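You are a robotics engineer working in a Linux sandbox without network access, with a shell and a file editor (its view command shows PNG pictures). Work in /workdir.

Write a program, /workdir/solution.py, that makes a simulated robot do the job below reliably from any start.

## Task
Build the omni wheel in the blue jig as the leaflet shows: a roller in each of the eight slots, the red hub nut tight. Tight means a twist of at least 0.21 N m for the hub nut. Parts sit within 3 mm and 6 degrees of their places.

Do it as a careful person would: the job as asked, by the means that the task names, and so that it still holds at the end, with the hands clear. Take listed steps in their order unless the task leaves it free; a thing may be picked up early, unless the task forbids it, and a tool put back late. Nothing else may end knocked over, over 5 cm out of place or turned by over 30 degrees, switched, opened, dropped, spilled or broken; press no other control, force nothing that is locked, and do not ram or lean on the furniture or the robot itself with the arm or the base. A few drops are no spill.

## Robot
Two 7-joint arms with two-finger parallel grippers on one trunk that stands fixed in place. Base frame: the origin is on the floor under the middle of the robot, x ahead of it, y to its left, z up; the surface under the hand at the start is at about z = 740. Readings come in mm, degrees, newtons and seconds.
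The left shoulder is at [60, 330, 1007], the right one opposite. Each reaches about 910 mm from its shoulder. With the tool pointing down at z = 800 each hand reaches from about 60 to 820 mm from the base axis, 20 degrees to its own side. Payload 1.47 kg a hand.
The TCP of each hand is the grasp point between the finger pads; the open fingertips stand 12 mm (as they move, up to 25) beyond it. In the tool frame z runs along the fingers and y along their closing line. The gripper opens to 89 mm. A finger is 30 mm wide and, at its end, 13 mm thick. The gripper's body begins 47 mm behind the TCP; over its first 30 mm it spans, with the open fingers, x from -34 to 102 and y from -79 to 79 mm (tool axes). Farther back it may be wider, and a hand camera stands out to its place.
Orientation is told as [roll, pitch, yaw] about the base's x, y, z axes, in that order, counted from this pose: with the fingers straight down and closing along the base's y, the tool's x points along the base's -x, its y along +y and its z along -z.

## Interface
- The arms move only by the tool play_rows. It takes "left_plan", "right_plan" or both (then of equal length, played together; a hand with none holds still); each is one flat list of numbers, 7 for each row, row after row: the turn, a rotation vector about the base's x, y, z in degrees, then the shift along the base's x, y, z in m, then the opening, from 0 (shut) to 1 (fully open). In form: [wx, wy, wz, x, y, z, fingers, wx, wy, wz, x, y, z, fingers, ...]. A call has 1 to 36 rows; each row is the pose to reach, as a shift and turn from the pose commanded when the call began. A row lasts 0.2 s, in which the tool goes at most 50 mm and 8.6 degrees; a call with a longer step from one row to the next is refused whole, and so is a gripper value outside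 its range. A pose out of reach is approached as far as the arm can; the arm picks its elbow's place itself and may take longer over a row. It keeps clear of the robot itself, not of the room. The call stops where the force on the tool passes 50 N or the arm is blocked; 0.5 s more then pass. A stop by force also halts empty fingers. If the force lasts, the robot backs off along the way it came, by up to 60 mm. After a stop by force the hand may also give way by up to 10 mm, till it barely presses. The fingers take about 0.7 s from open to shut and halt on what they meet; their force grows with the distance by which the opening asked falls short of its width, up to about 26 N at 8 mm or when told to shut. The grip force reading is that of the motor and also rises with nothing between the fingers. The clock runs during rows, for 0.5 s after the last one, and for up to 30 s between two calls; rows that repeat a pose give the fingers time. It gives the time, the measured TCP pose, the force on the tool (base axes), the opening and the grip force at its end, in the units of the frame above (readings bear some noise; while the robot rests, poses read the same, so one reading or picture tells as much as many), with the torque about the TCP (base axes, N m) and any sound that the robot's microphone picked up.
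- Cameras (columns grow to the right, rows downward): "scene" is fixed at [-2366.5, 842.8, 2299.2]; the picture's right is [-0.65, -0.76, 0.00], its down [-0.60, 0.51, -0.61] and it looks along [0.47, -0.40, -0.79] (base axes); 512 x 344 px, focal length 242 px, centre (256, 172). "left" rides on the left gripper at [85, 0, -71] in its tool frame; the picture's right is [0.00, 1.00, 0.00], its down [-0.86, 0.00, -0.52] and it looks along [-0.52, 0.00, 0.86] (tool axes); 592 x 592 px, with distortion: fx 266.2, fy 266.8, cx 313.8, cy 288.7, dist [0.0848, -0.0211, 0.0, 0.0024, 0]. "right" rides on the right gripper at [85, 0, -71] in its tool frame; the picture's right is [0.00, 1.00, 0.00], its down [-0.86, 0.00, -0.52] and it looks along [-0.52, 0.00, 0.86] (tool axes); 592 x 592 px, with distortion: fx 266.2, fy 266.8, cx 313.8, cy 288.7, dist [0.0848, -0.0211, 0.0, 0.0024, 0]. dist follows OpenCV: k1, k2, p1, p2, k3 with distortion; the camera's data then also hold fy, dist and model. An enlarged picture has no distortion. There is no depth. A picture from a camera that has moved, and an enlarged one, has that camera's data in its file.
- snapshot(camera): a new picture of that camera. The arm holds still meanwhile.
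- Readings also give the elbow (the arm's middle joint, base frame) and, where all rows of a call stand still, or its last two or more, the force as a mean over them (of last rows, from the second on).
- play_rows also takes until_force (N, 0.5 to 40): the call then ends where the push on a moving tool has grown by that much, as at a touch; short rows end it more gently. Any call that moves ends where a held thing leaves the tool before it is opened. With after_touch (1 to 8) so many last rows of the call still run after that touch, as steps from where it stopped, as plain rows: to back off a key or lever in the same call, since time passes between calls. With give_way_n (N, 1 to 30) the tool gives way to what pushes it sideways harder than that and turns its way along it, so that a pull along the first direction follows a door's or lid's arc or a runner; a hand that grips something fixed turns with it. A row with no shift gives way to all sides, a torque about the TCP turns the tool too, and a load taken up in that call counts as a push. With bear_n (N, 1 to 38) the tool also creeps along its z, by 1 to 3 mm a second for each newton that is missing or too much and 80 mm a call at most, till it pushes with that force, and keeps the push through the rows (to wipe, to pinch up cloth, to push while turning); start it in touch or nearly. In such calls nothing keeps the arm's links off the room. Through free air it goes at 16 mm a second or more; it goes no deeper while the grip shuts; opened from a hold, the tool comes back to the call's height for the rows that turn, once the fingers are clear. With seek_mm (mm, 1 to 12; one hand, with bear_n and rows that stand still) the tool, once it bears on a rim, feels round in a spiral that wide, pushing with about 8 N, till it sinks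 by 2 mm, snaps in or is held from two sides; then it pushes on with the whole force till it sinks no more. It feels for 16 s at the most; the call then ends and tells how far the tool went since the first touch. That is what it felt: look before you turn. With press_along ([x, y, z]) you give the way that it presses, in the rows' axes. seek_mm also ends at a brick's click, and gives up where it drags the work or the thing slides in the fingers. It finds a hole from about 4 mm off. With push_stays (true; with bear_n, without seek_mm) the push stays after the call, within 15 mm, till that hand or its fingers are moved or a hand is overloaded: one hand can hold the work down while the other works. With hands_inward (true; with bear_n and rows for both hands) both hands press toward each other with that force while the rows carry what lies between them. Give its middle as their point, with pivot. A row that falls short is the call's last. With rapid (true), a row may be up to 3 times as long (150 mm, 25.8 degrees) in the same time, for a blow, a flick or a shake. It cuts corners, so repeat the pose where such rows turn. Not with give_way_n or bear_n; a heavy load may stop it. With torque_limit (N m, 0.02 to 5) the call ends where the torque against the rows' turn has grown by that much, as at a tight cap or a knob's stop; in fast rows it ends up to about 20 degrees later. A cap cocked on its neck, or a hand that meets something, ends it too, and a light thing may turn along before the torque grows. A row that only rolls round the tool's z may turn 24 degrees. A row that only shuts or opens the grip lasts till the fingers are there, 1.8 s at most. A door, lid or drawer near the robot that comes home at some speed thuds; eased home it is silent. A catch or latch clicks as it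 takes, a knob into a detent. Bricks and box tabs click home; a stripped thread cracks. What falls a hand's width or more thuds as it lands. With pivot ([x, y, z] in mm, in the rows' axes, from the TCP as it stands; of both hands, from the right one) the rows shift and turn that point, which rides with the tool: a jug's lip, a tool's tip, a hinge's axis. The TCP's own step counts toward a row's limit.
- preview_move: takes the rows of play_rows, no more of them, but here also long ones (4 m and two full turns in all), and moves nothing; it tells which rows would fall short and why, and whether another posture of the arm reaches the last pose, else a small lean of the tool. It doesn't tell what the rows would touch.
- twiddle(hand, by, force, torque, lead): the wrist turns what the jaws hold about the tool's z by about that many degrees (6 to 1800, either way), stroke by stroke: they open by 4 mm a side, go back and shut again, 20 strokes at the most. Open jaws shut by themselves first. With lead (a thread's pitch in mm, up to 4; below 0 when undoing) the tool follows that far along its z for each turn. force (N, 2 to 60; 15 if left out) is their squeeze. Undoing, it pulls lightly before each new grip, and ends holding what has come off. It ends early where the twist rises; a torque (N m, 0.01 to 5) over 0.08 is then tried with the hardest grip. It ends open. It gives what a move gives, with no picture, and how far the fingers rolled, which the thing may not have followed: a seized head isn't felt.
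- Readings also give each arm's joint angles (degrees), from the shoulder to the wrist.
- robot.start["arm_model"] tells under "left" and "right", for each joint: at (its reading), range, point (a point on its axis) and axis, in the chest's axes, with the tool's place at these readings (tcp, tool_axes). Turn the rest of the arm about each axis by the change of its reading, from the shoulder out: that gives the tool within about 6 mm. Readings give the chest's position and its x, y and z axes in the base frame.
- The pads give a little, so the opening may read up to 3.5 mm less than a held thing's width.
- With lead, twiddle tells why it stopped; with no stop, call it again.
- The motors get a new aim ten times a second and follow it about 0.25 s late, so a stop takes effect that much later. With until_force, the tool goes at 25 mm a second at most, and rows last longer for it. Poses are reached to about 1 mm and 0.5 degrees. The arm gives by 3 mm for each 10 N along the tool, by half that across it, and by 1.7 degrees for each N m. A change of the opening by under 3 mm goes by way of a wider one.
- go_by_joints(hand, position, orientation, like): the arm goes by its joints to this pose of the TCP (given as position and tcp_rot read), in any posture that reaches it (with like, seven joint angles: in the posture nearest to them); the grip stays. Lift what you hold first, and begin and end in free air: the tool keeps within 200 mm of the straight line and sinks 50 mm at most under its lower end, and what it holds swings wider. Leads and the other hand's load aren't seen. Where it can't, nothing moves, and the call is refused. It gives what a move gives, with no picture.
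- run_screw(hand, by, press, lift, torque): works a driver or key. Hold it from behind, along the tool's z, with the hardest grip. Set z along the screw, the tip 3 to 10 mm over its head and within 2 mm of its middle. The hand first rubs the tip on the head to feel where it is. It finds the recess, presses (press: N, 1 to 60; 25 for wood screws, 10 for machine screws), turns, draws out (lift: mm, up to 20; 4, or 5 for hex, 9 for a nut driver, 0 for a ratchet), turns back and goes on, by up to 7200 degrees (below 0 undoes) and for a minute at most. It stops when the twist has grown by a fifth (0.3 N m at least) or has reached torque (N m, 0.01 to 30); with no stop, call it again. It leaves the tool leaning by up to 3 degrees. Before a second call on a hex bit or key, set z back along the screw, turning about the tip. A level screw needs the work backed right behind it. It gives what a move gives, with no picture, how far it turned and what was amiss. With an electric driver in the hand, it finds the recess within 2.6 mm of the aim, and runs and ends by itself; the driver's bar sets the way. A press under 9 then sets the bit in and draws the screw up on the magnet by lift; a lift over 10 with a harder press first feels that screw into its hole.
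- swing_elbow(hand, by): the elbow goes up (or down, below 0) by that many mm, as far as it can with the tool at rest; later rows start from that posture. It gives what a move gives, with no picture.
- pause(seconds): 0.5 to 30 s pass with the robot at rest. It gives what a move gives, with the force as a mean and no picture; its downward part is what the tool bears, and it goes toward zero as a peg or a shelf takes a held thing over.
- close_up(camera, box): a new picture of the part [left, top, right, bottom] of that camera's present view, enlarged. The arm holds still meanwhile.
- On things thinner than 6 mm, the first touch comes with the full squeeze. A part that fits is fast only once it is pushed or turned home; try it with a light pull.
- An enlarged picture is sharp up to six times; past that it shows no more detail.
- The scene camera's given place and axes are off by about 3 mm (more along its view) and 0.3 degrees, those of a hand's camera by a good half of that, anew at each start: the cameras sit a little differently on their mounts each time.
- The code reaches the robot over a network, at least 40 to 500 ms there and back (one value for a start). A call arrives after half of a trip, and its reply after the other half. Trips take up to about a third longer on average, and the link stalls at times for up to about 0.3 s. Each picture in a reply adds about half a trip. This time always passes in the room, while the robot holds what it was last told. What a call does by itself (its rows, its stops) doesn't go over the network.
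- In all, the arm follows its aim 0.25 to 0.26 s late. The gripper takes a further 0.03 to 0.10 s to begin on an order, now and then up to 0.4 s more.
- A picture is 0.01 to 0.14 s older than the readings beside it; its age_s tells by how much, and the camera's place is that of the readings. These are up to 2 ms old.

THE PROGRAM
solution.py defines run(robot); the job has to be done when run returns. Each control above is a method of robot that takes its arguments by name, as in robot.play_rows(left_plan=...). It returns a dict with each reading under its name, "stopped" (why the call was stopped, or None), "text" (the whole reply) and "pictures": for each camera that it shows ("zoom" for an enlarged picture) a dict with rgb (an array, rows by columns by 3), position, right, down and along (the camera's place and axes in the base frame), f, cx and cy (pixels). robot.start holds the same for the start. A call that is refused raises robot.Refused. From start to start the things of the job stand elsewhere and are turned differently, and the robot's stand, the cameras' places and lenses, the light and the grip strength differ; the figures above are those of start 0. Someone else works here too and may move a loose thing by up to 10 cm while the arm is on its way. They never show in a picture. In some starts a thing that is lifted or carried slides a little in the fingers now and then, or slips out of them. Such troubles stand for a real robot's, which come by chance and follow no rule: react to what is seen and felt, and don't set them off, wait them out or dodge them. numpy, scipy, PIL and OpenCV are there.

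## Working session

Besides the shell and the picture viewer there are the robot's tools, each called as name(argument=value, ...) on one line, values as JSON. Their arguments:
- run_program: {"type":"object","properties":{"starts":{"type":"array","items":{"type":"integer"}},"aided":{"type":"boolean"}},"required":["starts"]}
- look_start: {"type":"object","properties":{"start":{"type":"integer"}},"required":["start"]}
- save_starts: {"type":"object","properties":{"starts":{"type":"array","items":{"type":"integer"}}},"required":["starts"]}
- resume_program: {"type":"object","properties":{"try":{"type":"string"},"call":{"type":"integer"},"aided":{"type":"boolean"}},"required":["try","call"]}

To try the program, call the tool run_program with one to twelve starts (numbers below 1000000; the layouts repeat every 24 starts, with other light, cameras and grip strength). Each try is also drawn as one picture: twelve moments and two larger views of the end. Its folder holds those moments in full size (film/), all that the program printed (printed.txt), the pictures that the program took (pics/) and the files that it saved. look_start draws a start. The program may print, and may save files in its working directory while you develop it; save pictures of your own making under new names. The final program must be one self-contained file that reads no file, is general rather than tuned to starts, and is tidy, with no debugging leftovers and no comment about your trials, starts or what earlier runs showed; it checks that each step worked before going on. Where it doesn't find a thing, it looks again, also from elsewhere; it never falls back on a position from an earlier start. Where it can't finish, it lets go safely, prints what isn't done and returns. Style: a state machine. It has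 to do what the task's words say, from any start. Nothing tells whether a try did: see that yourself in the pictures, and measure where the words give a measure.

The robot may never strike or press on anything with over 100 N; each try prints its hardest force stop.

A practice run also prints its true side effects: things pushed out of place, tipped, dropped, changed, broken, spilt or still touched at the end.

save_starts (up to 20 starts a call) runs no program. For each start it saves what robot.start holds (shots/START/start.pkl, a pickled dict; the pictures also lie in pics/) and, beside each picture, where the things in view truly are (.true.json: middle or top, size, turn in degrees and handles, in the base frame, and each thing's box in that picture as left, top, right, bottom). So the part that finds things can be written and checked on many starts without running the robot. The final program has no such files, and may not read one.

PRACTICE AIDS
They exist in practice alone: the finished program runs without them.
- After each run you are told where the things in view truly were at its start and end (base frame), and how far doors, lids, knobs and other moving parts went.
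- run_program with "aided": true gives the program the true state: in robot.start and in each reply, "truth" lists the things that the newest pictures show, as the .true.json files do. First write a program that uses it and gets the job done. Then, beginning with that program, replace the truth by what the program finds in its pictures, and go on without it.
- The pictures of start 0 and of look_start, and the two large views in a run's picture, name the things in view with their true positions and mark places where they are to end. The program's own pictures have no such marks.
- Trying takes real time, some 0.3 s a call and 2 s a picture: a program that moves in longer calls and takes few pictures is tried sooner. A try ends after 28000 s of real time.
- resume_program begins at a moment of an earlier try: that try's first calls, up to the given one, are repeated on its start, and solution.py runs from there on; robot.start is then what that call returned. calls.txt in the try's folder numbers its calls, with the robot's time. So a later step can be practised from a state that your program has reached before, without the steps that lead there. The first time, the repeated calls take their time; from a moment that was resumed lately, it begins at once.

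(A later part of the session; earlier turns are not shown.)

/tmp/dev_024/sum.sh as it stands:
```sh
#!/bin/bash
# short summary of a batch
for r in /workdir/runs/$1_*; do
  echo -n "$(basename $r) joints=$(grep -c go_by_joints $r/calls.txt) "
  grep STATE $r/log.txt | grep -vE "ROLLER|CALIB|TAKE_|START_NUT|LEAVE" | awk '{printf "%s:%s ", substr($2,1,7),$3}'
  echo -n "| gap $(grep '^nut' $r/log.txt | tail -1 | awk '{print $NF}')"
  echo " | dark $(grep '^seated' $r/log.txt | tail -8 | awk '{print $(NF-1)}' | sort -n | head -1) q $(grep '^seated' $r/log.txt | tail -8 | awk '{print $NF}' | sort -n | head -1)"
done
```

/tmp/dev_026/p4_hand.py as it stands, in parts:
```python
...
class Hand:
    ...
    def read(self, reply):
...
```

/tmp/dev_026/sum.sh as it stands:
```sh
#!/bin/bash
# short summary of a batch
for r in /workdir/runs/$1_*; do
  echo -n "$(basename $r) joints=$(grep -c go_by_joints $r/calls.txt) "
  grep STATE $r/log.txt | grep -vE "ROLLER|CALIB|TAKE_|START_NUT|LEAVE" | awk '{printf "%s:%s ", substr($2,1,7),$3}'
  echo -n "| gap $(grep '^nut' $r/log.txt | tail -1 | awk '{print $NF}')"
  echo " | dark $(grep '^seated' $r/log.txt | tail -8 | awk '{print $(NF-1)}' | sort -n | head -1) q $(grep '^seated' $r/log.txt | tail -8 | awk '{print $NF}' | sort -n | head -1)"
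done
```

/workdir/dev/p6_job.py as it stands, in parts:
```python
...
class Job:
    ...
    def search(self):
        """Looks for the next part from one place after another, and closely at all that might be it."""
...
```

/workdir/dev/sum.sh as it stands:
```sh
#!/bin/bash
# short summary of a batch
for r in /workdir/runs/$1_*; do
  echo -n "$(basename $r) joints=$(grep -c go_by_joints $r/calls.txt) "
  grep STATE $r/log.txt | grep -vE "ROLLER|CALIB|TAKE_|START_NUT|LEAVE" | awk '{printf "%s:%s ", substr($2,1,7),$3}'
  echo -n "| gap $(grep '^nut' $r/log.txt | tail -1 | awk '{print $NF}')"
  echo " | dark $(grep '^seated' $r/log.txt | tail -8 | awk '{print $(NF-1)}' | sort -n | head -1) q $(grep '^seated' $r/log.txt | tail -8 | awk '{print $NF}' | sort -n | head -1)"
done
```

run_program(starts=[60,61,62,63,64,65,66,67,68,69,70,71])

```text
start 60: the program ran to its end; ended at 560 s after 198 calls; force stops 0; side effects: none; picture: runs/031_start60/film.png
truly, at the start (base frame, mm): lower spoke plate middle [583.0, 310.0, 766.0], turned 20.0 degrees; upper spoke plate middle [562.0, 106.0, 748.0], turned -92.0 degrees; wheel roller middle [541.0, -61.0, 761.0], turned 27.0 degrees; wheel roller middle [561.0, -100.0, 761.0], turned 27.0 degrees; wheel roller middle [580.0, -140.0, 761.0], turned 27.0 degrees; wheel roller middle [600.0, -179.0, 761.0], turned 27.0 degrees; wheel roller middle [770.0, -192.0, 761.0], turned -15.0 degrees; wheel roller middle [758.0, -235.0, 761.0], turned -15.0 degrees; wheel roller middle [747.0, -277.0, 761.0], turned -15.0 degrees; wheel roller middle [735.0, -320.0, 761.0], turned -15.0 degrees; roller rack middle [571.0, -120.0, 751.0], turned -63.0 degrees
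truly, at the end (base frame, mm): lower spoke plate middle [680.0, 0.0, 789.0], turned -1.0 degrees; upper spoke plate middle [680.0, 0.0, 794.0], turned -91.0 degrees; wheel roller middle [651.0, 30.0, 783.0], turned 44.0 degrees; wheel roller middle [680.0, -42.0, 783.0], turned -1.0 degrees; wheel roller middle [638.0, 0.0, 783.0], turned 89.0 degrees; wheel roller middle [709.0, -30.0, 783.0], turned 44.0 degrees; wheel roller middle [722.0, -1.0, 783.0], turned -91.0 degrees; wheel roller middle [710.0, 29.0, 783.0], turned -46.0 degrees; wheel roller middle [649.0, -29.0, 783.0], turned -46.0 degrees; wheel roller middle [680.0, 42.0, 783.0], turned -1.0 degrees; hub nut middle [680.0, 0.0, 808.0], turned 4.0 degrees; ball dish middle [770.0, 920.0, 749.0], turned -90.0 degrees
The wheel is built and its nut is tight.

start 61: the program ran to its end; ended at 545 s after 210 calls; force stops 0; side effects: none; picture: runs/031_start61/film.png
truly, at the start (base frame, mm): lower spoke plate middle [617.0, 91.0, 766.0], turned 170.0 degrees; upper spoke plate middle [583.0, 272.0, 748.0], turned -145.0 degrees; wheel roller middle [614.0, -221.0, 761.0], turned -8.0 degrees; wheel roller middle [608.0, -265.0, 761.0], turned -8.0 degrees; wheel roller middle [601.0, -309.0, 761.0], turned -8.0 degrees; wheel roller middle [595.0, -352.0, 761.0], turned -8.0 degrees; wheel roller middle [700.0, -175.0, 761.0], turned 0.0 degrees; wheel roller middle [700.0, -219.0, 761.0], turned 0.0 degrees; wheel roller middle [700.0, -263.0, 761.0], turned 0.0 degrees; wheel roller middle [700.0, -307.0, 761.0], turned 0.0 degrees; hub nut middle [743.0, 263.0, 746.0], turned -150.0 degrees; roller rack middle [604.0, -287.0, 751.0], turned -98.0 degrees; roller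 rack middle [700.0, -241.0, 751.0], turned -90.0 degrees
truly, at the end (base frame, mm): lower spoke plate middle [680.0, -50.0, 789.0], turned 178.0 degrees; upper spoke plate middle [680.0, -50.0, 794.0], turned 177.0 degrees; wheel roller middle [649.0, -79.0, 783.0], turned -46.0 degrees; wheel roller middle [708.0, -81.0, 783.0], turned 43.0 degrees; wheel roller middle [682.0, -8.0, 783.0], turned -1.0 degrees; wheel roller middle [678.0, -92.0, 783.0], turned -2.0 degrees; wheel roller middle [651.0, -20.0, 783.0], turned 44.0 degrees; wheel roller middle [638.0, -49.0, 783.0], turned 87.0 degrees; hub nut middle [680.0, -50.0, 808.0], turned -173.0 degrees; ball dish middle [770.0, 870.0, 749.0], turned -90.0 degrees
The wheel is built and its nut is tight.

start 62: the program ran to its end; ended at 643 s after 227 calls; force stops 0; side effects: none; picture: runs/031_start62/film.png
truly, at the start (base frame, mm): lower spoke plate middle [600.0, -126.0, 766.0], turned 19.0 degrees; upper spoke plate middle [719.0, 71.0, 748.0], turned -115.0 degrees; wheel roller middle [611.0, -242.0, 761.0], turned 3.0 degrees; wheel roller middle [613.0, -286.0, 761.0], turned 3.0 degrees; wheel roller middle [614.0, -330.0, 761.0], turned 3.0 degrees; wheel roller middle [616.0, -374.0, 761.0], turned 3.0 degrees; wheel roller middle [755.0, -214.0, 761.0], turned 17.0 degrees; wheel roller middle [768.0, -257.0, 761.0], turned 17.0 degrees; wheel roller middle [781.0, -299.0, 761.0], turned 17.0 degrees; wheel roller middle [793.0, -341.0, 761.0], turned 17.0 degrees; hub nut middle [556.0, 204.0, 746.0], turned -25.0 degrees; roller rack middle [614.0, -309.0, 751.0], turned -87.0 degrees; orange ball middle [787.0, 251.0, 765.0], turned -150.0 degrees
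truly, at the end (base frame, mm): lower spoke plate middle [680.0, -100.0, 789.0], turned -2.0 degrees; upper spoke plate middle [680.0, -100.0, 794.0], turned -137.0 degrees; wheel roller middle [678.0, -142.0, 783.0], turned -1.0 degrees; wheel roller middle [649.0, -129.0, 783.0], turned -47.0 degrees; wheel roller middle [682.0, -58.0, 783.0], turned -2.0 degrees; wheel roller middle [651.0, -70.0, 783.0], turned 43.0 degrees; wheel roller middle [638.0, -100.0, 783.0], turned 88.0 degrees; hub nut middle [680.0, -100.0, 808.0], turned -48.0 degrees; ball dish middle [770.0, 820.0, 749.0], turned -90.0 degrees
TAKE_UPPER: the right arm did not get through: stopped in row 5 (right hand): the held thing left the tool; the commanded pose is now the measured one
The wheel is built and its nut is tight.

start 63: the program ran to its end; ended at 634 s after 217 calls; force stops 0; side effects: none; picture: runs/031_start63/film.png
truly, at the start (base frame, mm): lower spoke plate middle [591.0, -22.0, 766.0], turned 63.0 degrees; upper spoke plate middle [641.0, 267.0, 748.0], turned -114.0 degrees; wheel roller middle [628.0, -201.0, 761.0], turned -6.0 degrees; wheel roller middle [623.0, -245.0, 761.0], turned -6.0 degrees; wheel roller middle [618.0, -288.0, 761.0], turned -6.0 degrees; wheel roller middle [613.0, -332.0, 761.0], turned -6.0 degrees; wheel roller middle [741.0, -198.0, 761.0], turned -4.0 degrees; wheel roller middle [738.0, -242.0, 761.0], turned -4.0 degrees; wheel roller middle [735.0, -286.0, 761.0], turned -4.0 degrees; wheel roller middle [731.0, -330.0, 761.0], turned -4.0 degrees; hub nut middle [652.0, 132.0, 746.0], turned -93.0 degrees; roller rack middle [621.0, -267.0, 751.0], turned -96.0 degrees
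truly, at the end (base frame, mm): lower spoke plate middle [680.0, -100.0, 789.0], turned 88.0 degrees; upper spoke plate middle [680.0, -101.0, 794.0], turned -137.0 degrees; wheel roller middle [679.0, -142.0, 783.0], turned -1.0 degrees; wheel roller middle [649.0, -129.0, 783.0], turned -47.0 degrees; wheel roller middle [651.0, -70.0, 783.0], turned 43.0 degrees; wheel roller middle [682.0, -59.0, 783.0], turned -2.0 degrees; wheel roller middle [709.0, -131.0, 783.0], turned 44.0 degrees; wheel roller middle [638.0, -100.0, 783.0], turned -92.0 degrees; hub nut middle [680.0, -100.0, 808.0], turned -125.0 degrees
The wheel is built and its nut is tight.

start 64: the program ran to its end; ended at 608 s after 211 calls; force stops 0; side effects: none; picture: runs/031_start64/film.png
truly, at the start (base frame, mm): lower spoke plate middle [802.0, -38.0, 766.0], turned -133.0 degrees; upper spoke plate middle [616.0, 214.0, 748.0], turned -22.0 degrees; wheel roller middle [631.0, -158.0, 761.0], turned -7.0 degrees; wheel roller middle [626.0, -202.0, 761.0], turned -7.0 degrees; wheel roller middle [620.0, -245.0, 761.0], turned -7.0 degrees; wheel roller middle [615.0, -289.0, 761.0], turned -7.0 degrees; wheel roller middle [724.0, -184.0, 761.0], turned 5.0 degrees; wheel roller middle [728.0, -227.0, 761.0], turned 5.0 degrees; wheel roller middle [732.0, -271.0, 761.0], turned 5.0 degrees; wheel roller middle [736.0, -315.0, 761.0], turned 5.0 degrees; hub nut middle [602.0, 339.0, 746.0], turned -9.0 degrees; roller rack middle [623.0, -224.0, 751.0], turned -97.0 degrees; roller rack middle [730.0, -250.0, 751.0], turned -85.0 degrees
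truly, at the end (base frame, mm): lower spoke plate middle [680.0, 0.0, 789.0], turned -92.0 degrees; upper spoke plate middle [680.0, 0.0, 794.0], turned -46.0 degrees; wheel roller middle [679.0, -42.0, 783.0], turned -2.0 degrees; wheel roller middle [650.0, -29.0, 783.0], turned -47.0 degrees; wheel roller middle [638.0, 0.0, 783.0], turned -92.0 degrees; wheel roller middle [722.0, -2.0, 783.0], turned 89.0 degrees; wheel roller middle [651.0, 30.0, 783.0], turned 43.0 degrees; wheel roller middle [709.0, -31.0, 783.0], turned 43.0 degrees; wheel roller middle [681.0, 41.0, 783.0], turned -2.0 degrees; wheel roller middle [710.0, 28.0, 783.0], turned -47.0 degrees; hub nut middle [680.0, 0.0, 808.0], turned -52.0 degrees; ball dish middle [770.0, 920.0, 749.0], turned -90.0 degrees
The wheel is built and its nut is tight.

start 65: the program ran to its end; ended at 536 s after 191 calls; force stops 0; side effects: none; picture: runs/031_start65/film.png
truly, at the start (base frame, mm): lower spoke plate middle [590.0, 158.0, 766.0], turned 103.0 degrees; upper spoke plate middle [802.0, 162.0, 748.0], turned 168.0 degrees; wheel roller middle [649.0, -219.0, 761.0], turned -15.0 degrees; wheel roller middle [638.0, -261.0, 761.0], turned -15.0 degrees; wheel roller middle [626.0, -304.0, 761.0], turned -15.0 degrees; wheel roller middle [615.0, -346.0, 761.0], turned -15.0 degrees; wheel roller middle [762.0, -195.0, 761.0], turned 6.0 degrees; wheel roller middle [766.0, -239.0, 761.0], turned 6.0 degrees; wheel roller middle [771.0, -282.0, 761.0], turned 6.0 degrees; wheel roller middle [776.0, -326.0, 761.0], turned 6.0 degrees; hub nut middle [570.0, 253.0, 746.0], turned 71.0 degrees; roller rack middle [632.0, -283.0, 751.0], turned -105.0 degrees
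truly, at the end (base frame, mm): lower spoke plate middle [680.0, 0.0, 789.0], turned 89.0 degrees; upper spoke plate middle [680.0, 0.0, 794.0], turned 179.0 degrees; wheel roller middle [679.0, -42.0, 783.0], turned -1.0 degrees; wheel roller middle [649.0, -29.0, 783.0], turned -46.0 degrees; wheel roller middle [638.0, 1.0, 783.0], turned -90.0 degrees; wheel roller middle [680.0, 42.0, 783.0], turned -2.0 degrees; wheel roller middle [651.0, 30.0, 783.0], turned 44.0 degrees; wheel roller middle [709.0, -30.0, 783.0], turned 43.0 degrees; wheel roller middle [710.0, 29.0, 783.0], turned -46.0 degrees; hub nut middle [680.0, 0.0, 808.0], turned 34.0 degrees; ball dish middle [770.0, 920.0, 749.0], turned -90.0 degrees
The wheel is built and its nut is tight.

start 66: the program ran to its end; ended at 655 s after 220 calls; force stops 0; side effects: none; picture: runs/031_start66/film.png
truly, at the start (base frame, mm): lower spoke plate middle [564.0, 114.0, 766.0], turned -82.0 degrees; upper spoke plate middle [705.0, 93.0, 748.0], turned 33.0 degrees; wheel roller middle [587.0, -288.0, 761.0], turned -20.0 degrees; wheel roller middle [573.0, -329.0, 761.0], turned -20.0 degrees; wheel roller middle [558.0, -370.0, 761.0], turned -20.0 degrees; wheel roller middle [543.0, -412.0, 761.0], turned -20.0 degrees; wheel roller middle [793.0, -205.0, 761.0], turned -27.0 degrees; wheel roller middle [773.0, -244.0, 761.0], turned -27.0 degrees; wheel roller middle [753.0, -283.0, 761.0], turned -27.0 degrees; wheel roller middle [733.0, -322.0, 761.0], turned -27.0 degrees; hub nut middle [571.0, 320.0, 746.0], turned -19.0 degrees; roller rack middle [565.0, -350.0, 751.0], turned -110.0 degrees
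truly, at the end (base frame, mm): lower spoke plate middle [680.0, -100.0, 789.0], turned -92.0 degrees; upper spoke plate middle [680.0, -100.0, 794.0], turned 43.0 degrees; wheel roller middle [682.0, -59.0, 783.0], turned -2.0 degrees; wheel roller middle [678.0, -142.0, 783.0], turned -1.0 degrees; wheel roller middle [651.0, -70.0, 783.0], turned 43.0 degrees; wheel roller middle [708.0, -131.0, 783.0], turned 43.0 degrees; wheel roller middle [638.0, -100.0, 783.0], turned -92.0 degrees; wheel roller middle [649.0, -129.0, 783.0], turned -47.0 degrees; hub nut middle [680.0, -100.0, 808.0], turned -68.0 degrees; ball dish middle [770.0, 820.0, 749.0], turned -90.0 degrees; roller rack middle [566.0, -349.0, 751.0], turned -110.0 degrees
The wheel is built and its nut is tight.

start 67: the program ran to its end; ended at 696 s after 242 calls; force stops 0; side effects: none; picture: runs/031_start67/film.png
truly, at the start (base frame, mm): lower spoke plate middle [740.0, 254.0, 766.0], turned -15.0 degrees; upper spoke plate middle [657.0, 494.0, 748.0], turned 156.0 degrees; wheel roller middle [536.0, 84.0, 761.0], turned 16.0 degrees; wheel roller middle [548.0, 41.0, 761.0], turned 16.0 degrees; wheel roller middle [560.0, -1.0, 761.0], turned 16.0 degrees; wheel roller middle [572.0, -43.0, 761.0], turned 16.0 degrees; wheel roller middle [733.0, -28.0, 761.0], turned -36.0 degrees; wheel roller middle [707.0, -63.0, 761.0], turned -36.0 degrees; wheel roller middle [681.0, -99.0, 761.0], turned -36.0 degrees; wheel roller middle [655.0, -135.0, 761.0], turned -36.0 degrees; hub nut middle [582.0, 216.0, 746.0], turned 74.0 degrees; roller rack middle [554.0, 20.0, 751.0], turned -74.0 degrees; roller rack middle [694.0, -82.0, 751.0], turned -126.0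 degrees
truly, at the end (base frame, mm): lower spoke plate middle [680.0, 150.0, 789.0], turned -2.0 degrees; upper spoke plate middle [680.0, 150.0, 794.0], turned 133.0 degrees; wheel roller middle [710.0, 179.0, 783.0], turned 133.0 degrees; wheel roller middle [709.0, 120.0, 783.0], turned 43.0 degrees; wheel roller middle [651.0, 180.0, 783.0], turned 43.0 degrees; wheel roller middle [681.0, 192.0, 783.0], turned -2.0 degrees; wheel roller middle [638.0, 151.0, 783.0], turned -91.0 degrees; wheel roller middle [722.0, 149.0, 783.0], turned -92.0 degrees; wheel roller middle [679.0, 108.0, 783.0], turned -2.0 degrees; wheel roller middle [649.0, 122.0, 783.0], turned -47.0 degrees; hub nut middle [680.0, 150.0, 808.0], turned 56.0 degrees; orange ball middle [787.0, 444.0, 765.0], turned 161.0 degrees; ball dish middle [787.0, 444.0, 749.0], turned -103.0 degrees
The wheel is built and its nut is tight.

start 68: the program ran to its end; ended at 1508 s after 425 calls; force stops 0; side effects: ow roller0 is still touched; picture: runs/031_start68/film.png
truly, at the start (base frame, mm): lower spoke plate middle [616.0, 200.0, 766.0], turned -141.0 degrees; upper spoke plate middle [783.0, 199.0, 748.0], turned -56.0 degrees; wheel roller middle [572.0, -152.0, 761.0], turned 11.0 degrees; wheel roller middle [581.0, -195.0, 761.0], turned 11.0 degrees; wheel roller middle [589.0, -239.0, 761.0], turned 11.0 degrees; wheel roller middle [598.0, -282.0, 761.0], turned 11.0 degrees; wheel roller middle [714.0, -123.0, 761.0], turned -3.0 degrees; wheel roller middle [712.0, -167.0, 761.0], turned -3.0 degrees; wheel roller middle [710.0, -211.0, 761.0], turned -3.0 degrees; wheel roller middle [708.0, -255.0, 761.0], turned -3.0 degrees; hub nut middle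 [645.0, 343.0, 746.0], turned -142.0 degrees
truly, at the end (base frame, mm): lower spoke plate middle [680.0, 50.0, 789.0], turned -180.0 degrees; upper spoke plate middle [783.0, 199.0, 748.0], turned -56.0 degrees; wheel roller middle [111.0, 1.0, 150.0], turned -90.0 degrees; hub nut middle [645.0, 343.0, 746.0], turned -142.0 degrees
SET_ROLLER: the right arm did not get through: stopped in row 13 (right hand): the held thing left the tool; the commanded pose is now the measured one
TIDY: the fingers met something on the way to the roller
The roller is not found.
The roller is not found.
The roller lies where the fingers cannot take it.
Not done: 7 of the rollers, the upper plate, the hub nut, tightening the nut

start 69: the program ran to its end; ended at 630 s after 221 calls; force stops 0; side effects: none; picture: runs/031_start69/film.png
truly, at the start (base frame, mm): lower spoke plate middle [812.0, -38.0, 766.0], turned 89.0 degrees; upper spoke plate middle [598.0, 29.0, 748.0], turned -170.0 degrees; wheel roller middle [527.0, -140.0, 761.0], turned 3.0 degrees; wheel roller middle [529.0, -184.0, 761.0], turned 3.0 degrees; wheel roller middle [532.0, -228.0, 761.0], turned 3.0 degrees; wheel roller middle [535.0, -272.0, 761.0], turned 3.0 degrees; wheel roller middle [727.0, -226.0, 761.0], turned 26.0 degrees; wheel roller middle [746.0, -265.0, 761.0], turned 26.0 degrees; wheel roller middle [766.0, -305.0, 761.0], turned 26.0 degrees; wheel roller middle [785.0, -344.0, 761.0], turned 26.0 degrees; hub nut middle [706.0, 207.0, 746.0], turned -35.0 degrees; roller rack middle [531.0, -207.0, 751.0], turned -87.0 degrees
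truly, at the end (base frame, mm): lower spoke plate middle [680.0, -100.0, 789.0], turned 88.0 degrees; upper spoke plate middle [680.0, -100.0, 794.0], turned 178.0 degrees; wheel roller middle [681.0, -59.0, 783.0], turned -2.0 degrees; wheel roller middle [678.0, -142.0, 783.0], turned -2.0 degrees; wheel roller middle [710.0, -71.0, 783.0], turned -46.0 degrees; wheel roller middle [649.0, -129.0, 783.0], turned -47.0 degrees; wheel roller middle [651.0, -70.0, 783.0], turned 43.0 degrees; wheel roller middle [638.0, -100.0, 783.0], turned 88.0 degrees; hub nut middle [680.0, -100.0, 808.0], turned -138.0 degrees; ball dish middle [770.0, 820.0, 749.0], turned -90.0 degrees
The wheel is built and its nut is tight.

start 70: the program ran to its end; ended at 615 s after 206 calls; force stops 0; side effects: none; picture: runs/031_start70/film.png
truly, at the start (base frame, mm): lower spoke plate middle [790.0, -109.0, 766.0], turned 5.0 degrees; upper spoke plate middle [761.0, 76.0, 748.0], turned -118.0 degrees; wheel roller middle [628.0, -313.0, 761.0], turned 1.0 degrees; wheel roller middle [628.0, -357.0, 761.0], turned 1.0 degrees; wheel roller middle [629.0, -401.0, 761.0], turned 1.0 degrees; wheel roller middle [630.0, -445.0, 761.0], turned 1.0 degrees; wheel roller middle [776.0, -246.0, 761.0], turned -20.0 degrees; wheel roller middle [760.0, -287.0, 761.0], turned -20.0 degrees; wheel roller middle [745.0, -328.0, 761.0], turned -20.0 degrees; wheel roller middle [730.0, -370.0, 761.0], turned -20.0 degrees; hub nut middle [588.0, 173.0, 746.0], turned 20.0 degrees; orange ball middle [746.0, 244.0, 765.0], turned -148.0 degrees; ball dish middle [746.0, 244.0, 749.0], turned -53.0 degrees; roller rack middle [629.0, -379.0, 751.0], turned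 -89.0 degrees
truly, at the end (base frame, mm): lower spoke plate middle [680.0, -100.0, 789.0], turned -2.0 degrees; upper spoke plate middle [680.0, -100.0, 794.0], turned -137.0 degrees; wheel roller middle [678.0, -142.0, 783.0], turned -2.0 degrees; wheel roller middle [709.0, -130.0, 783.0], turned 43.0 degrees; wheel roller middle [651.0, -70.0, 783.0], turned 44.0 degrees; wheel roller middle [638.0, -99.0, 783.0], turned -91.0 degrees; wheel roller middle [681.0, -58.0, 783.0], turned -1.0 degrees; wheel roller middle [649.0, -128.0, 783.0], turned -47.0 degrees; hub nut middle [680.0, -100.0, 808.0], turned -5.0 degrees; ball dish middle [770.0, 820.0, 749.0], turned -90.0 degrees; roller rack middle [629.0, -377.0, 751.0], turned -90.0 degrees
The wheel is built and its nut is tight.

start 71: the program ran to its end; ended at 753 s after 286 calls; force stops 0; side effects: none; picture: runs/031_start71/film.png
truly, at the start (base frame, mm): lower spoke plate middle [597.0, -11.0, 766.0], turned -99.0 degrees; upper spoke plate middle [797.0, -105.0, 748.0], turned -87.0 degrees; wheel roller middle [545.0, -172.0, 761.0], turned 35.0 degrees; wheel roller middle [570.0, -208.0, 761.0], turned 35.0 degrees; wheel roller middle [596.0, -244.0, 761.0], turned 35.0 degrees; wheel roller middle [621.0, -280.0, 761.0], turned 35.0 degrees; wheel roller middle [761.0, -251.0, 761.0], turned 10.0 degrees; wheel roller middle [769.0, -295.0, 761.0], turned 10.0 degrees; wheel roller middle [777.0, -338.0, 761.0], turned 10.0 degrees; wheel roller middle [784.0, -381.0, 761.0], turned 10.0 degrees; hub nut middle [780.0, 86.0, 746.0], turned 13.0 degrees; roller rack middle [583.0, -227.0, 751.0], turned -55.0 degrees; roller rack middle [773.0, -317.0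, 751.0], turned -80.0 degrees; orange ball middle [733.0, 315.0, 765.0], turned 168.0 degrees
truly, at the end (base frame, mm): lower spoke plate middle [680.0, -100.0, 789.0], turned -92.0 degrees; upper spoke plate middle [680.0, -100.0, 794.0], turned -92.0 degrees; wheel roller middle [651.0, -70.0, 783.0], turned 43.0 degrees; wheel roller middle [638.0, -100.0, 783.0], turned 88.0 degrees; wheel roller middle [710.0, -71.0, 783.0], turned -46.0 degrees; wheel roller middle [681.0, -59.0, 783.0], turned -2.0 degrees; wheel roller middle [650.0, -130.0, 783.0], turned -47.0 degrees; wheel roller middle [722.0, -101.0, 783.0], turned 88.0 degrees; hub nut middle [680.0, -100.0, 808.0], turned -13.0 degrees; ball dish middle [770.0, 820.0, 749.0], turned -90.0 degrees
SET_ROLLER: the right arm did not get through: stopped in row 13 (right hand): the held thing left the tool; the commanded pose is now the measured one
The wheel is built and its nut is tight.
```

```bash
cd /workdir; dev/sum.sh 031 | cut -c1-400; awk '/STATE TAKE_ROLLER/{f=1} f' runs/031_start68/log.txt | grep -vE '^seated|   dark' | cut -c1-250 | head -90
```

```text
031_start60 joints=2 SURVEY:0 SET_LOW:36 INSPECT:155 SET_UPP:163 TIGHTEN:182 CHECK_N:191 | gap 0.33 | dark 1 q 0.7
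031_start61 joints=2 SURVEY:0 SET_LOW:35 INSPECT:151 SET_UPP:160 TIDY:167 TIGHTEN:193 CHECK_N:203 | gap 0.43 | dark 1 q 0.69
031_start62 joints=3 SURVEY:0 SET_LOW:35 INSPECT:147 RECOVER:155 SURVEY:157 INSPECT:163 SET_UPP:172 TIDY:180 TIGHTEN:208 CHECK_N:220 | gap 0.17 | dark 1 q 0.57
031_start63 joints=2 SURVEY:0 SET_LOW:37 INSPECT:158 SET_UPP:167 TIDY:174 TIGHTEN:200 CHECK_N:210 | gap 0.79 | dark 1 q 0.61
031_start64 joints=2 SURVEY:0 SET_LOW:38 SEARCH:49 INSPECT:167 SET_UPP:177 TIGHTEN:195 CHECK_N:204 | gap 0.21 | dark 1 q 0.54
031_start65 joints=2 SURVEY:0 SET_LOW:36 INSPECT:148 SET_UPP:157 TIGHTEN:175 CHECK_N:184 | gap 0.5 | dark 1 q 0.68
031_start66 joints=2 SURVEY:0 SET_LOW:36 INSPECT:161 SET_UPP:169 TIDY:176 TIGHTEN:204 CHECK_N:213 | gap 0.15 | dark 1 q 0.51
031_start67 joints=2 SURVEY:0 SET_LOW:35 INSPECT:199 SET_UPP:208 TIGHTEN:226 CHECK_N:235 | gap 0.48 | dark 1 q 0.52
031_start68 joints=8 SURVEY:0 SET_LOW:37 RECOVER:65 SURVEY:67 INSPECT:77 SEARCH:80 TIDY:127 RECOVER:131 SURVEY:133 INSPECT:143 SEARCH:146 SURVEY:261 INSPECT:271 SEARCH:274 SURVEY:392 INSPECT:401 SEARCH:404 TIDY:423 | gap  | dark 1 q 0.0
031_start69 joints=2 SURVEY:0 SET_LOW:36 INSPECT:159 SET_UPP:167 TIDY:174 TIGHTEN:202 CHECK_N:214 | gap 0.1 | dark 1 q 0.66
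031_start70 joints=2 SURVEY:0 SET_LOW:35 INSPECT:147 SET_UPP:156 TIDY:164 TIGHTEN:190 CHECK_N:199 | gap 0.72 | dark 1 q 0.56
031_start71 joints=4 SURVEY:0 SET_LOW:36 RECOVER:147 SURVEY:149 INSPECT:158 SEARCH:161 TIDY:175 TIDY:192 INSPECT:219 SET_UPP:227 TIDY:239 TIGHTEN:267 CHECK_N:279 | gap 0.64 | dark 1 q 0.68
STATE TAKE_ROLLER 44
  #45 113.8 l [ 501.3  674.7 1000.     0.     0.   193.1] err [-0.2 -0.7 -0.8  0.   0.  -0. ] F [ 0.3  0.3 -0.1] T [-0.01, 0.0, -0.01] w 32.3 J [3, 23, -51, 90, 19, 75]  
transfer right [ 716.99 -120.98  761.      0.      0.    -92.71] 6 [  0.     0.   -28.95   0.     0.     0.  ] (180.0, np.float64(0.0), np.float64(0.0)) (180.0, np.float64(0.0), np.float64(0.0))
  #46 119.1 r [ 717.  -121.   832.     0.     0.  -272.7] err [ 0.7 -1.3  0.9 -0.2  0.   0.1] F [-1.2  0.  -0.8] T [0.0, -0.01, 0.0] w 19.0 J [32, 56, -28, 58, 24, 70]  
roller [ 716.99 -120.98  761.      0.      0.    -92.71] [ 713.85 -123.63  761.01   -0.07    0.    -92.44] 0.94
  #48 122.1 r [ 713.9 -123.6  804.     0.     0.  -272.4] err [ 0.2  1.7 -0.2  0.   0.  -0.2] F [0.3 0.3 0.2] T [0.04, -0.01, -0.01] w 19.0 J [32, 57, -27, 61, 25, 66]  
  #49 124.0 r [ 713.9 -123.6  790.     0.    -0.  -272.4] err [ 0.   0.6 -0.8  0.   0.  -0.2] F [0.1 0.7 0.1] T [0.01, 0.02, 0.0] w 19.0 J [32, 58, -27, 61, 25, 64] {'until_force': 5.0} 
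  #50 125.5 r [ 713.9 -123.4  789.7    0.     0.  -272.5] err [ 0.1  0.4 -0.1  0.   0.  -0.1] F [ 0.2  0.6 -0.2] T [-0.02, -0.01, 0.0] w 10.0 J [32, 58, -27, 61, 25, 64]  
  #51 127.5 r [ 713.9 -123.3  807.6    0.     0.  -272.5] err [-0.4  0.1 -0.2  0.   0.  -0.1] F [ 0.4 -0.3 -0.2] T [0.01, 0.01, -0.02] w 10.0 J [32, 57, -27, 61, 25, 66]  
STATE SET_ROLLER 51
  #52 130.6 r [ 680.3    8.3  838.2    0.     0.  -270. ] err [-0.2 -0.   0.4  0.1  0.2 -0.1] F [-0.7  0.   1. ] T [0.0, 0.01, -0.03] w 10.0 J [38, 62, -25, 44, 22, 76]  
load roller [ -0.63   0.   -28.19   0.    -0.     0.  ] -> [ -0.33  -0.05 -28.8   -0.6    0.     0.29] 0.99
wheel right [680.03  49.54 762.91  -0.    -0.     0.1 ] 0.77
  #54 133.4 r [ 680.1    7.9  830.7    0.     0.  -269.9] err [-0.9  0.4 -0.4  0.1 -0.1  0.1] F [ 0.4 -0.9  0.1] T [-0.01, 0.01, -0.03] w 10.0 J [39, 62, -24, 47, 22, 74]  
  #55 136.4 r [ 680.1    7.9  812.     0.     0.  -269.9] err [ 0.1 -0.1 -0.5  0.1 -0.1  0.1] F [-0.7 -0.8  0.2] T [-0.03, 0.02, 0.03] w 10.0 J [39, 63, -24, 47, 23, 72] {'until_force': 4.0} 
set [ 0.03  0.09 -1.21] [-0.7 -0.8  0.2]
  #56 138.0 r [ 680.1    7.8  811.8    0.    -0.  -269.9] err [ 0.1 -0.1 -0.4  0.1 -0.1  0.1] F [-0.2  0.9 -0.1] T [-0.04, 0.03, 0.0] w 15.5 J [39, 63, -24, 47, 23, 72]  
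  #57 140.1 r [ 680.1    7.8  853.7    0.1   -0.1 -269.8] err [-0.1 -0.3 -0.5  0.  -0.   0. ] F [ 0.1 -0.5 -1.2] T [-0.03, -0.02, -0.01] w 15.5 J [38, 61, -24, 44, 22, 77]  
wheel right [680.38  49.37 763.1    0.    -0.    -0.05] 0.81
STATE TAKE_ROLLER 58
transfer right [ 575.09 -150.08  761.      0.     -0.    -78.9 ] 4 [  0.     0.   -28.95   0.     0.     0.  ] (180.0, np.float64(0.0), np.float64(0.0)) (0.0, np.float64(0.0), np.float64(0.0))
  #59 144.2 r [ 575.1 -150.1  832.     0.     0.  -258.9] err [ 0.3  0.2 -0.2  0.   0.   0.1] F [-0.1 -0.3 -0.8] T [0.0, -0.01, -0.02] w 19.1 J [48, 27, -32, 108, 19, 49]  
roller [ 575.09 -150.08  761.      0.     -0.    -78.9 ] [ 572.03 -152.85  761.     -0.11   -0.    -78.64] 0.89
  #61 147.1 r [ 572.  -152.9  804.     0.     0.  -258.6] err [-0.7  0.1  0.2  0.   0.  -0.2] F [0.  0.6 0.9] T [0.01, 0.04, 0.0] w 19.1 J [47, 29, -31, 110, 21, 45]  
  #62 148.8 r [ 572.  -152.9  790.     0.    -0.  -258.6] err [ 0.3 -0.   0.2  0.   0.  -0.2] F [-0.6 -0.5  0.6] T [-0.02, -0.01, 0.0] w 19.1 J [47, 31, -30, 110, 22, 44] {'until_force': 5.0} 
  #63 150.5 r [ 572.1 -152.9  790.1    0.     0.  -258.7] err [ 0.1 -0.   0.2  0.   0.   0.4] F [-0.3  0.1  0. ] T [0.03, 0.01, 0.01] w 10.0 J [46, 31, -30, 110, 22, 44]  
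  #64 152.5 r [ 572.2 -152.9  808.1    0.     0.  -258.6] err [ 1.1  0.7 -0.2  0.   0.   0.3] F [-1.1 -0.3 -0.3] T [-0.04, -0.02, -0.02] w 10.0 J [47, 29, -31, 109, 20, 46]  
STATE SET_ROLLER 64
  #65 156.1 r [ 638.5   49.4  839.3    0.     0.  -180. ] err [ -6.8 -19.4   2.8  -0.1   0.   -7.9] F [-0.1  0.8 -0.6] T [-0.06, -0.05, 0.02] w 0.0 J [40, 49, -14, 65, 12, 66]  ['stopped in row 13 (right hand): the held thing left the tool; the comma
TROUBLE the right arm did not get through: stopped in row 13 (right hand): the held thing left the tool; the commanded pose is now the measured one
STATE RECOVER 65
  #67 160.0 r [ 632.4   28.1  857.3    0.     0.1 -188.1] err [ 0.2 -0.5  0.6  0.   0.   0. ] F [ 0.2 -0.9  0.4] T [-0.05, -0.02, -0.01] w 0.0 J [40, 48, -14, 64, 11, 68]  
STATE SURVEY 67
  #69 167.4 r [586.3 -71.1 968.9   0.   -4.9 -99.1] err [-1.2  0.1 -0.3  0.  -0.2  0.2] F [-0.9  0.9  0.3] T [0.0, -0.02, 0.04] w 88.1 J [28, 25, -1, 82, -3, 75]  
  #70 171.3 r [ 540. -170. 1080.    0.  -10.  -10.] err [ 1.3  0.2  0.  -0.2  0.2  0. ] F [-0.4  0.1  0.1] T [-0.03, 0.0, 0.0] w 88.1 J [17, -1, 3, 102, -5, 70]  
leaflet [921.19  85.   740.     0.     0.    -7.5 ]
scan left rack [ 711.38 -127.46] [ 710.09 -180.45  742.39    0.     -0.    -93.08] [0.45]
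scan left upper plate [774.09 197.02] [784.3  198.46 743.64  -0.    -0.    33.49] [0.23, 0.7]
scan left hub nut [650.86 345.95] [648.64 343.73 741.9    0.    -0.     7.4 ] [0.91]
scan right rack [ 709.37 -190.19] [ 712.01 -189.37  740.82    0.     -0.    -92.65] [0.62]
scan right rack [ 584.72 -218.33] [ 585.7  -216.85  740.23    0.     -0.    -78.67] [0.75]
STATE INSPECT 77
  #78 189.2 r [ 501.3 -674.9 1000.     0.     0.  -128. ] err [-0.3 -0.4 -0.3 -0.1 -0.3  0. ] F [0.6 0.2 0. ] T [-0.03, -0.01, -0.01] w 88.1 J [-13, 18, -29, 90, 9, 73]  
  #79 192.5 l [708.5 110.1 885.1   0.   -0.   65.7] err [-2.  -0.4  0.1  0.3 -0.1  0.4] F [ 0.4 -0.2 -0.3] T [-0.03, 0.01, -0.01] w 88.8 J [23, 50, -8, 56, 6, 73]  
wheel left [680.18  49.77 762.75   0.     0.    -0.09] 0.87
STATE SEARCH 80
  #81 196.8 l [659.3  77.8 938.4   0.   -0.   62.2] err [ 1.8  0.3  0.1 -0.2 -0.2 -0.1] F [ 0.1 -0.1 -0.2] T [-0.02, 0.01, 0.01] w 88.8 J [27, 38, -7, 66, 4, 74]  
  #83 200.2 l [716.8 123.6 856.7   0.    0.   67. ] err [ 0.3  0.1 -0.6  0.2  0.3 -0.2] F [ 0.8  0.  -0.3] T [0.0, -0.01, 0.03] w 88.8 J [22, 53, -10, 56, 8, 71]  
make_out roller [690.  62.] []
  #86 212.3 l [756.6 249.6 856.7   0.   -0.   77.9] err [ 1.   1.3 -0.8 -0.2 -0.1  0.1] F [ 0.8 -0.8  0.6] T [-0.01, 0.01, -0.03] w 88.8 J [11, 57, -11, 48, 9, 74]  
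make_out roller [742. 184.] []
  #89 224.5 l [680.3  97.9 856.7   0.   -0.   63.7] err [-0.  -1.3  0.   0.1  0.1 -0.2] F [-0.2  0.4 -0.8] T [-0.03, 0.02, 0.0] w 88.8 J [26, 45, -9, 70, 7, 65]  
make_out roller [650.  38.] []
  #92 237.1 l [745.6 224.6 856.7   0.   -0.  106.4] err [-1.   0.1 -0.1  0.2  0.   0.3] F [-0.4 -0.6 -0.1] T [0.0, 0.0, 0.04] w 88.8 J [16, 55, -16, 53, 13, 73]  
make_out roller [764. 160.] []
  #95 249.7 l [792.8  87.9 909.9 -12.6  20.6 127.2] err [-1.3 -0.1  1.  -0.2 -0.1 -0.1] F [ 0.6 -0.5 -0.2] T [-0.02, 0.03, 0.01] w 88.8 J [30, 50, -20, 62, 21, 45]  
make_out roller [896.  18.] []
  #98 260.0 l [597.2  85.2 856.7   0.   -0.  122.2] err [ 0.8  0.6 -0.4  0.   0.2  0.3] F [ 0.2  0.1 -0.8] T [-0.01, -0.04, -0.04] w 88.8 J [42, 31, -22, 95, 13, 55]  
make_out roller [632.47  28.09] []
  #101 271.3 l [641.4 104.7 856.7   0.   -0.  125.7] err [ 0.1 -0.3  0.3 -0.1 -0.4 -0.3] F [-0.1  0.1 -0.8] T [-0.02, -0.02, 0.03] w 88.8 J [37, 38, -21, 84, 14, 60]  
make_out roller [680.1  49.8] []
  #104 285.2 l [ 610.   40. 1020.    0.    0.  -10.] err [ 1.6  0.3  0.1 -0.1  0.   0.1] F [-0.3 -0.6 -0.1] T [0.03, -0.01, 0.03] w 88.8 J [26, 31, 1, 65, 0, 83]  
  #106 290.0 l [725.7 109.2 856.7   0.   -0.   66.2] err [-1.2 -1.3 -0.6  0.2  0.3 -0.3] F [ 0.2  0.2 -0.7] T [-0.02, 0.02, -0.01] w 88.8 J [23, 57, -11, 48, 10, 75]  
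make_out roller [698.  48.] []
  #109 301.5 l [753.4 263.8 856.7   0.   -0.   79. ] err [ 0.5  0.6 -1.  -0.2 -0.2  0.1] F [0.7 0.  0.5] T [-0.01, -0.01, -0.03] w 88.8 J [12, 55, -13, 52, 11, 72]  
make_out roller [740. 198.] []
  #112 313.8 l [764.7 290.3 856.7   0.    0.   81.3] err [ 0.7  1.1  1.   0.1  0.1 -0.2] F [ 0.8  0.8 -0.3] T [-0.02, 0.01, 0.0] w 88.8 J [8, 60, -13, 43, 11, 77]  
make_out roller [754. 224.] []
  #115 327.7 l [ 501.3  674.7 1000.     0.     0.   128. ] err [-0.7 -0.3  1.7 -0.2  0.1  0. ] F [-0.3  0.2  0.3] T [0.02, -0.03, -0.01] w 88.8 J [-7, 19, -36, 90, 12, 74]  
  #116 333.2 r [ 610.  -40. 1020.    0.    0.   10.] err [-0.6  0.8 -0.5  0.1  0.1 -0.4] F [-0.1  0.  -0.4] T [0.0, -0.02, 0.01] w 88.1 J [22, 31, 8, 65, -4, 83]  
  #118 339.7 r [ 501.3 -674.9 1000.     0.     0.  -128. ] err [ 2.5 -0.   2.   0.1  0.1  0.6] F [0.9 0.  1.2] T [0.0, 0.02, -0.01] w 88.1 J [-14, 18, -28, 89, 9, 73]  
  #119 344.8 l [661.4 119.5 856.7   0.   -0.  127.7] err [ 2.1 -0.7 -1.7  0.1 -0.1  0.3] F [ 0.4  0.8 -0.1] T [0.01, -0.01, -0.01] w 88.8 J [32, 40, -17, 79, 13, 62]  
make_out roller [702.  66.] []
  #122 356.2 l [627.6  82.5 856.7   0.   -0.  123.3] err [-2.   0.2  0.4  0.1  0.  -0.2] F [-0.1  0.   0.2] T [0.0, -0.02, 0.0] w 88.8 J [36, 35, -16, 87, 11, 58]  
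make_out roller [664.  26.] []
  #125 367.2 l [613.8 111.3 856.7   0.   -0.  125.2] err [-0.9  1.1  0.   0.   0.  -0.3] F [-0.1  0.7 -0.5] T [0.0, -0.01, -0.01] w 88.8 J [35, 31, -17, 94, 10, 56]  
make_out roller [652.  56.] [(array([636.02,  31.92, 773.77,   4.67,   5.55, 113.65]), 0.76), (array([630.28,  38.81, 762.34,  11.6 ,   5.83,  90.78]), 0.52)]
STATE TIDY 127
tidy roller [636.02  31.92 773.77   4.65   0.   113.2 ] ('left', array([ 614.84,   22.85,  784.08,    0.  ,   45.  , -156.8 ]))
  #128 382.6 l [614.8  22.8 826.1   0.   45.  203.2] err [-0.4 -0.   0.3  0.2 -0.2  0.2] F [-0.1  0.3  0.2] T [0.01, 0.0, -0.05] w 38.0 J [91, 58, -61, 109, 14, 19]  
pick roller [636.02  31.92 773.77   4.65   0.   113.2 ] [637.11  32.33 773.73   0.18   0.   115.25] 0.47
  #130 385.0 l [615.9  23.3 812.    0.   45.  203.2] err [-0.1 -0.1  0.4  0.2 -0.2  0.3] F [0.  0.6 0.6] T [0.02, -0.04, 0.01] w 38.0 J [90, 59, -60, 109, 15, 18]  
  #131 387.5 l [615.9  23.3 784.    0.   45.  203.2] err [-0.  -1.1  8.  -0.3  0.2 -0.1] F [0.  0.3 1.4] T [-0.01, -0.02, 0.02] w 38.0 J [89, 62, -58, 108, 15, 17] {'until_force': 5.0} ["stopped in row 9 (left hand): the force on the tool changed by 
TROUBLE the fingers met something on the way to the roller
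STATE RECOVER 131
  #133 391.9 l [615.8  22.1 860.6  -0.3  45.2 203.1] err [-0.4  0.2 -1.1  0.  -0.1  0. ] F [0.2 0.1 0.9] T [-0.01, -0.02, -0.05] w 38.0 J [93, 55, -64, 109, 13, 22]  
STATE SURVEY 133
  #134 396.9 l [577.8  96.1 969.8  -0.2  17.6 106.6] err [1.  0.  0.9 0.1 0.  0.2] F [-0.1  0.9  0.2] T [-0.03, 0.0, 0.01] w 89.0 J [29, 11, -10, 106, 20, 53]  
  #135 401.7 l [ 540.  170. 1080.    0.  -10.   10.] err [ 0.2  0.   0.2 -0.2  0.1  0.2] F [ 0.5 -0.1 -0.2] T [0.02, 0.03, 0.03] w 89.0 J [25, -1, -4, 102, -5, 70]  
leaflet [920.79  91.   740.     0.     0.    -8.  ]
```

View /workdir/runs/031_start68/film.png

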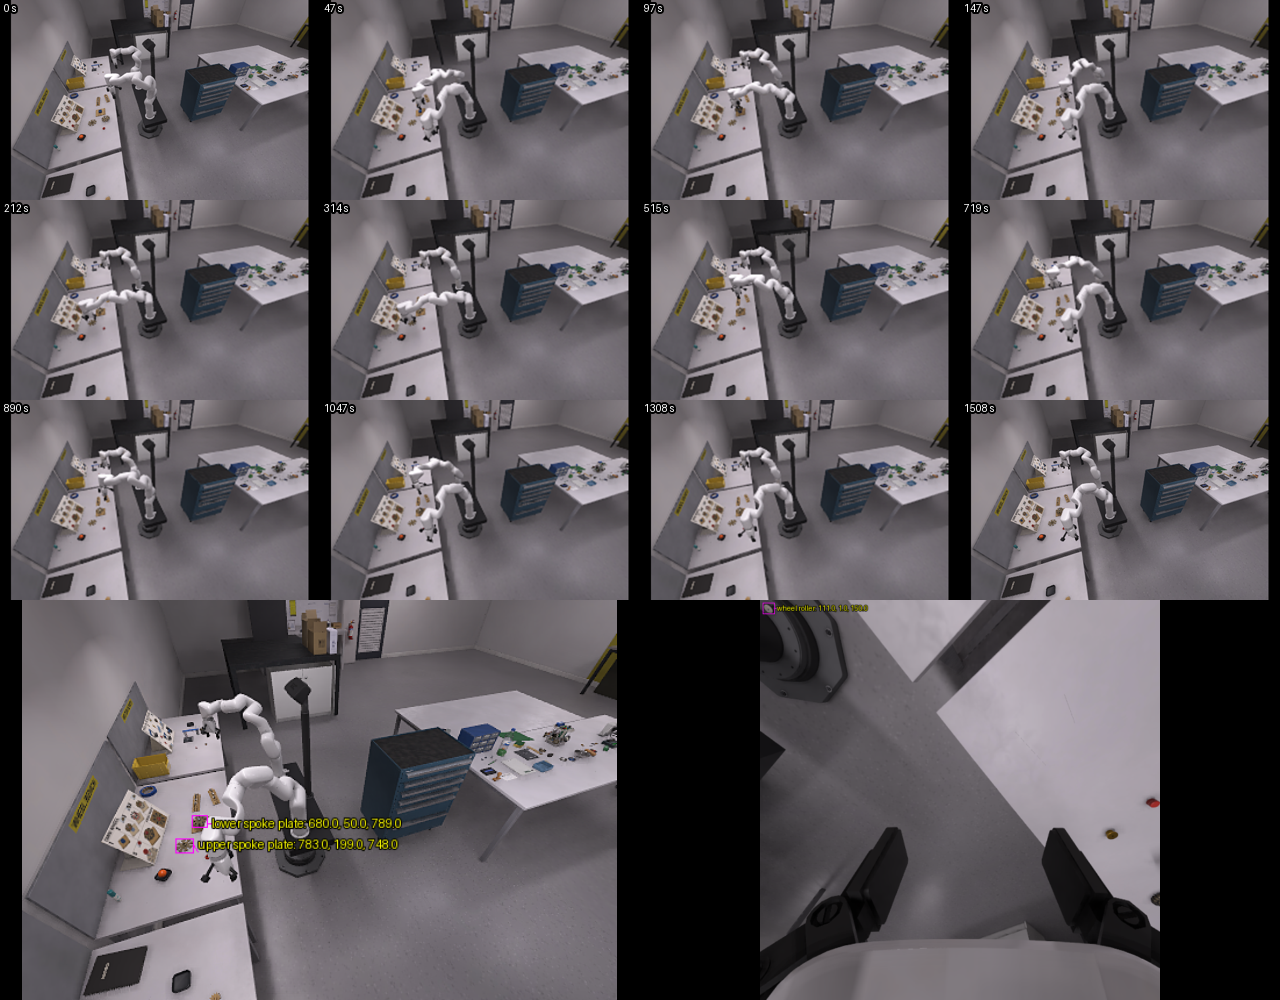

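```bash
cd /workdir; python - <<'EOF'
import glob,re,numpy as np
num=lambda s:[float(x) for x in re.findall(r'-?\d+\.?\d*',s)]
for f in sorted(glob.glob('runs/0[123]*/log.txt')):
    L=open(f).read().split('\n'); state=None; wheel=None; shape=None
    for i,l in enumerate(L):
        if l.startswith('STATE'): state=l.split()[1]
        if l.startswith('wheel'): wheel=num(l)[:2]
        if l.startswith('tidy'): shape=l.split()[1]
        if l.startswith('transfer'): shape='roller'
        if l.startswith('fetch'): shape=l.split()[1]
        if 'held thing left' in l and l.startswith('  #') and shape=='roller':
            m=re.search(r'\[(.*?)\] err \[(.*?)\]',l); p=np.add(num(m.group(1)),num(m.group(2)))
            end='?'
            for k in L[i+1:]:
                if k.startswith('tidy roller'): end=num(k)[:6]; break
                if k.startswith('transfer'): end='transfer '+str(num(k)[:4]); break
                if k.startswith('fetch'): end='in slot'; break
            print(f[5:16],state,'hand',p[:3].round(0),'yaw',round((p[5]+90)%180-90),'wheel',np.round(wheel),'->',end)
EOF
```

```text
014_start5/ SET_ROLLER hand [680. -12. 859.] yaw 90 wheel [680. -51.] -> transfer [532.4, -177.77, 761.0, 0.0]
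023_start26 SET_ROLLER hand [654. -31. 835.] yaw 46 wheel [680.   0.] -> [652.96, -32.76, 791.35, 33.58, 0.0, 40.92]
024_start36 RECOVER hand [ 768. -190.  817.] yaw 76 wheel [679.  -1.] -> transfer [771.34, -191.66, 761.0, 0.0]
024_start44 SET_ROLLER hand [631.  12. 846.] yaw -53 wheel [680.  50.] -> [572.99, -110.23, 749.61, 56.07, 0.0, 135.39]
024_start45 SET_ROLLER hand [ 729. -152.  846.] yaw 23 wheel [ 680. -100.] -> transfer [527.04, -141.13, 761.0, 0.0]
024_start46 SET_ROLLER hand [ 637. -101.  842.] yaw 0 wheel [ 680. -100.] -> [640.12, -175.61, 749.59, 55.9, 0.0, -33.09]
025_start40 SET_ROLLER hand [682.  47. 842.] yaw 90 wheel [680.  -0.] -> [685.23, 178.62, 749.54, 55.24, 0.0, -62.01]
026_start52 SET_ROLLER hand [639.   1. 846.] yaw 0 wheel [680.  -0.] -> transfer [651.55, -214.87, 761.0, 0.0]
028_start57 TAKE_ROLLER hand [794. -87. 811.] yaw 61 wheel [679.  49.] -> transfer [798.33, -87.13, 761.0, -0.0]
029_start25 SET_ROLLER hand [637. -98. 844.] yaw 1 wheel [ 680. -100.] -> [602.96, -177.61, 749.42, 53.76, 0.0, 58.07]
029_start57 SET_ROLLER hand [691. -41. 842.] yaw -22 wheel [680.  49.] -> [695.92, -30.07, 749.62, 56.26, 0.0, -11.57]
030_start48 SET_ROLLER hand [ 702. -151.  843.] yaw -50 wheel [680.  50.] -> transfer [815.58, -92.86, 753.85, 0.38]
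030_start57 SET_ROLLER hand [ 660. -138.  842.] yaw -45 wheel [680.  49.] -> [631.17, -180.14, 749.6, 55.98, 0.0, -103.13]
030_start57 TIDY hand [612. -69. 829.] yaw -12 wheel [680.  49.] -> [655.3, -138.86, 749.56, 55.55, 0.0, -142.69]
031_start68 SET_ROLLER hand [632.  30. 842.] yaw -8 wheel [680.  49.] -> [636.02, 31.92, 773.77, 4.65, 0.0, 113.2]
031_start71 SET_ROLLER hand [ 718. -116.  846.] yaw -5 wheel [ 680. -100.] -> [816.71, -176.01, 749.62, 56.28, 0.0, 157.45]
```

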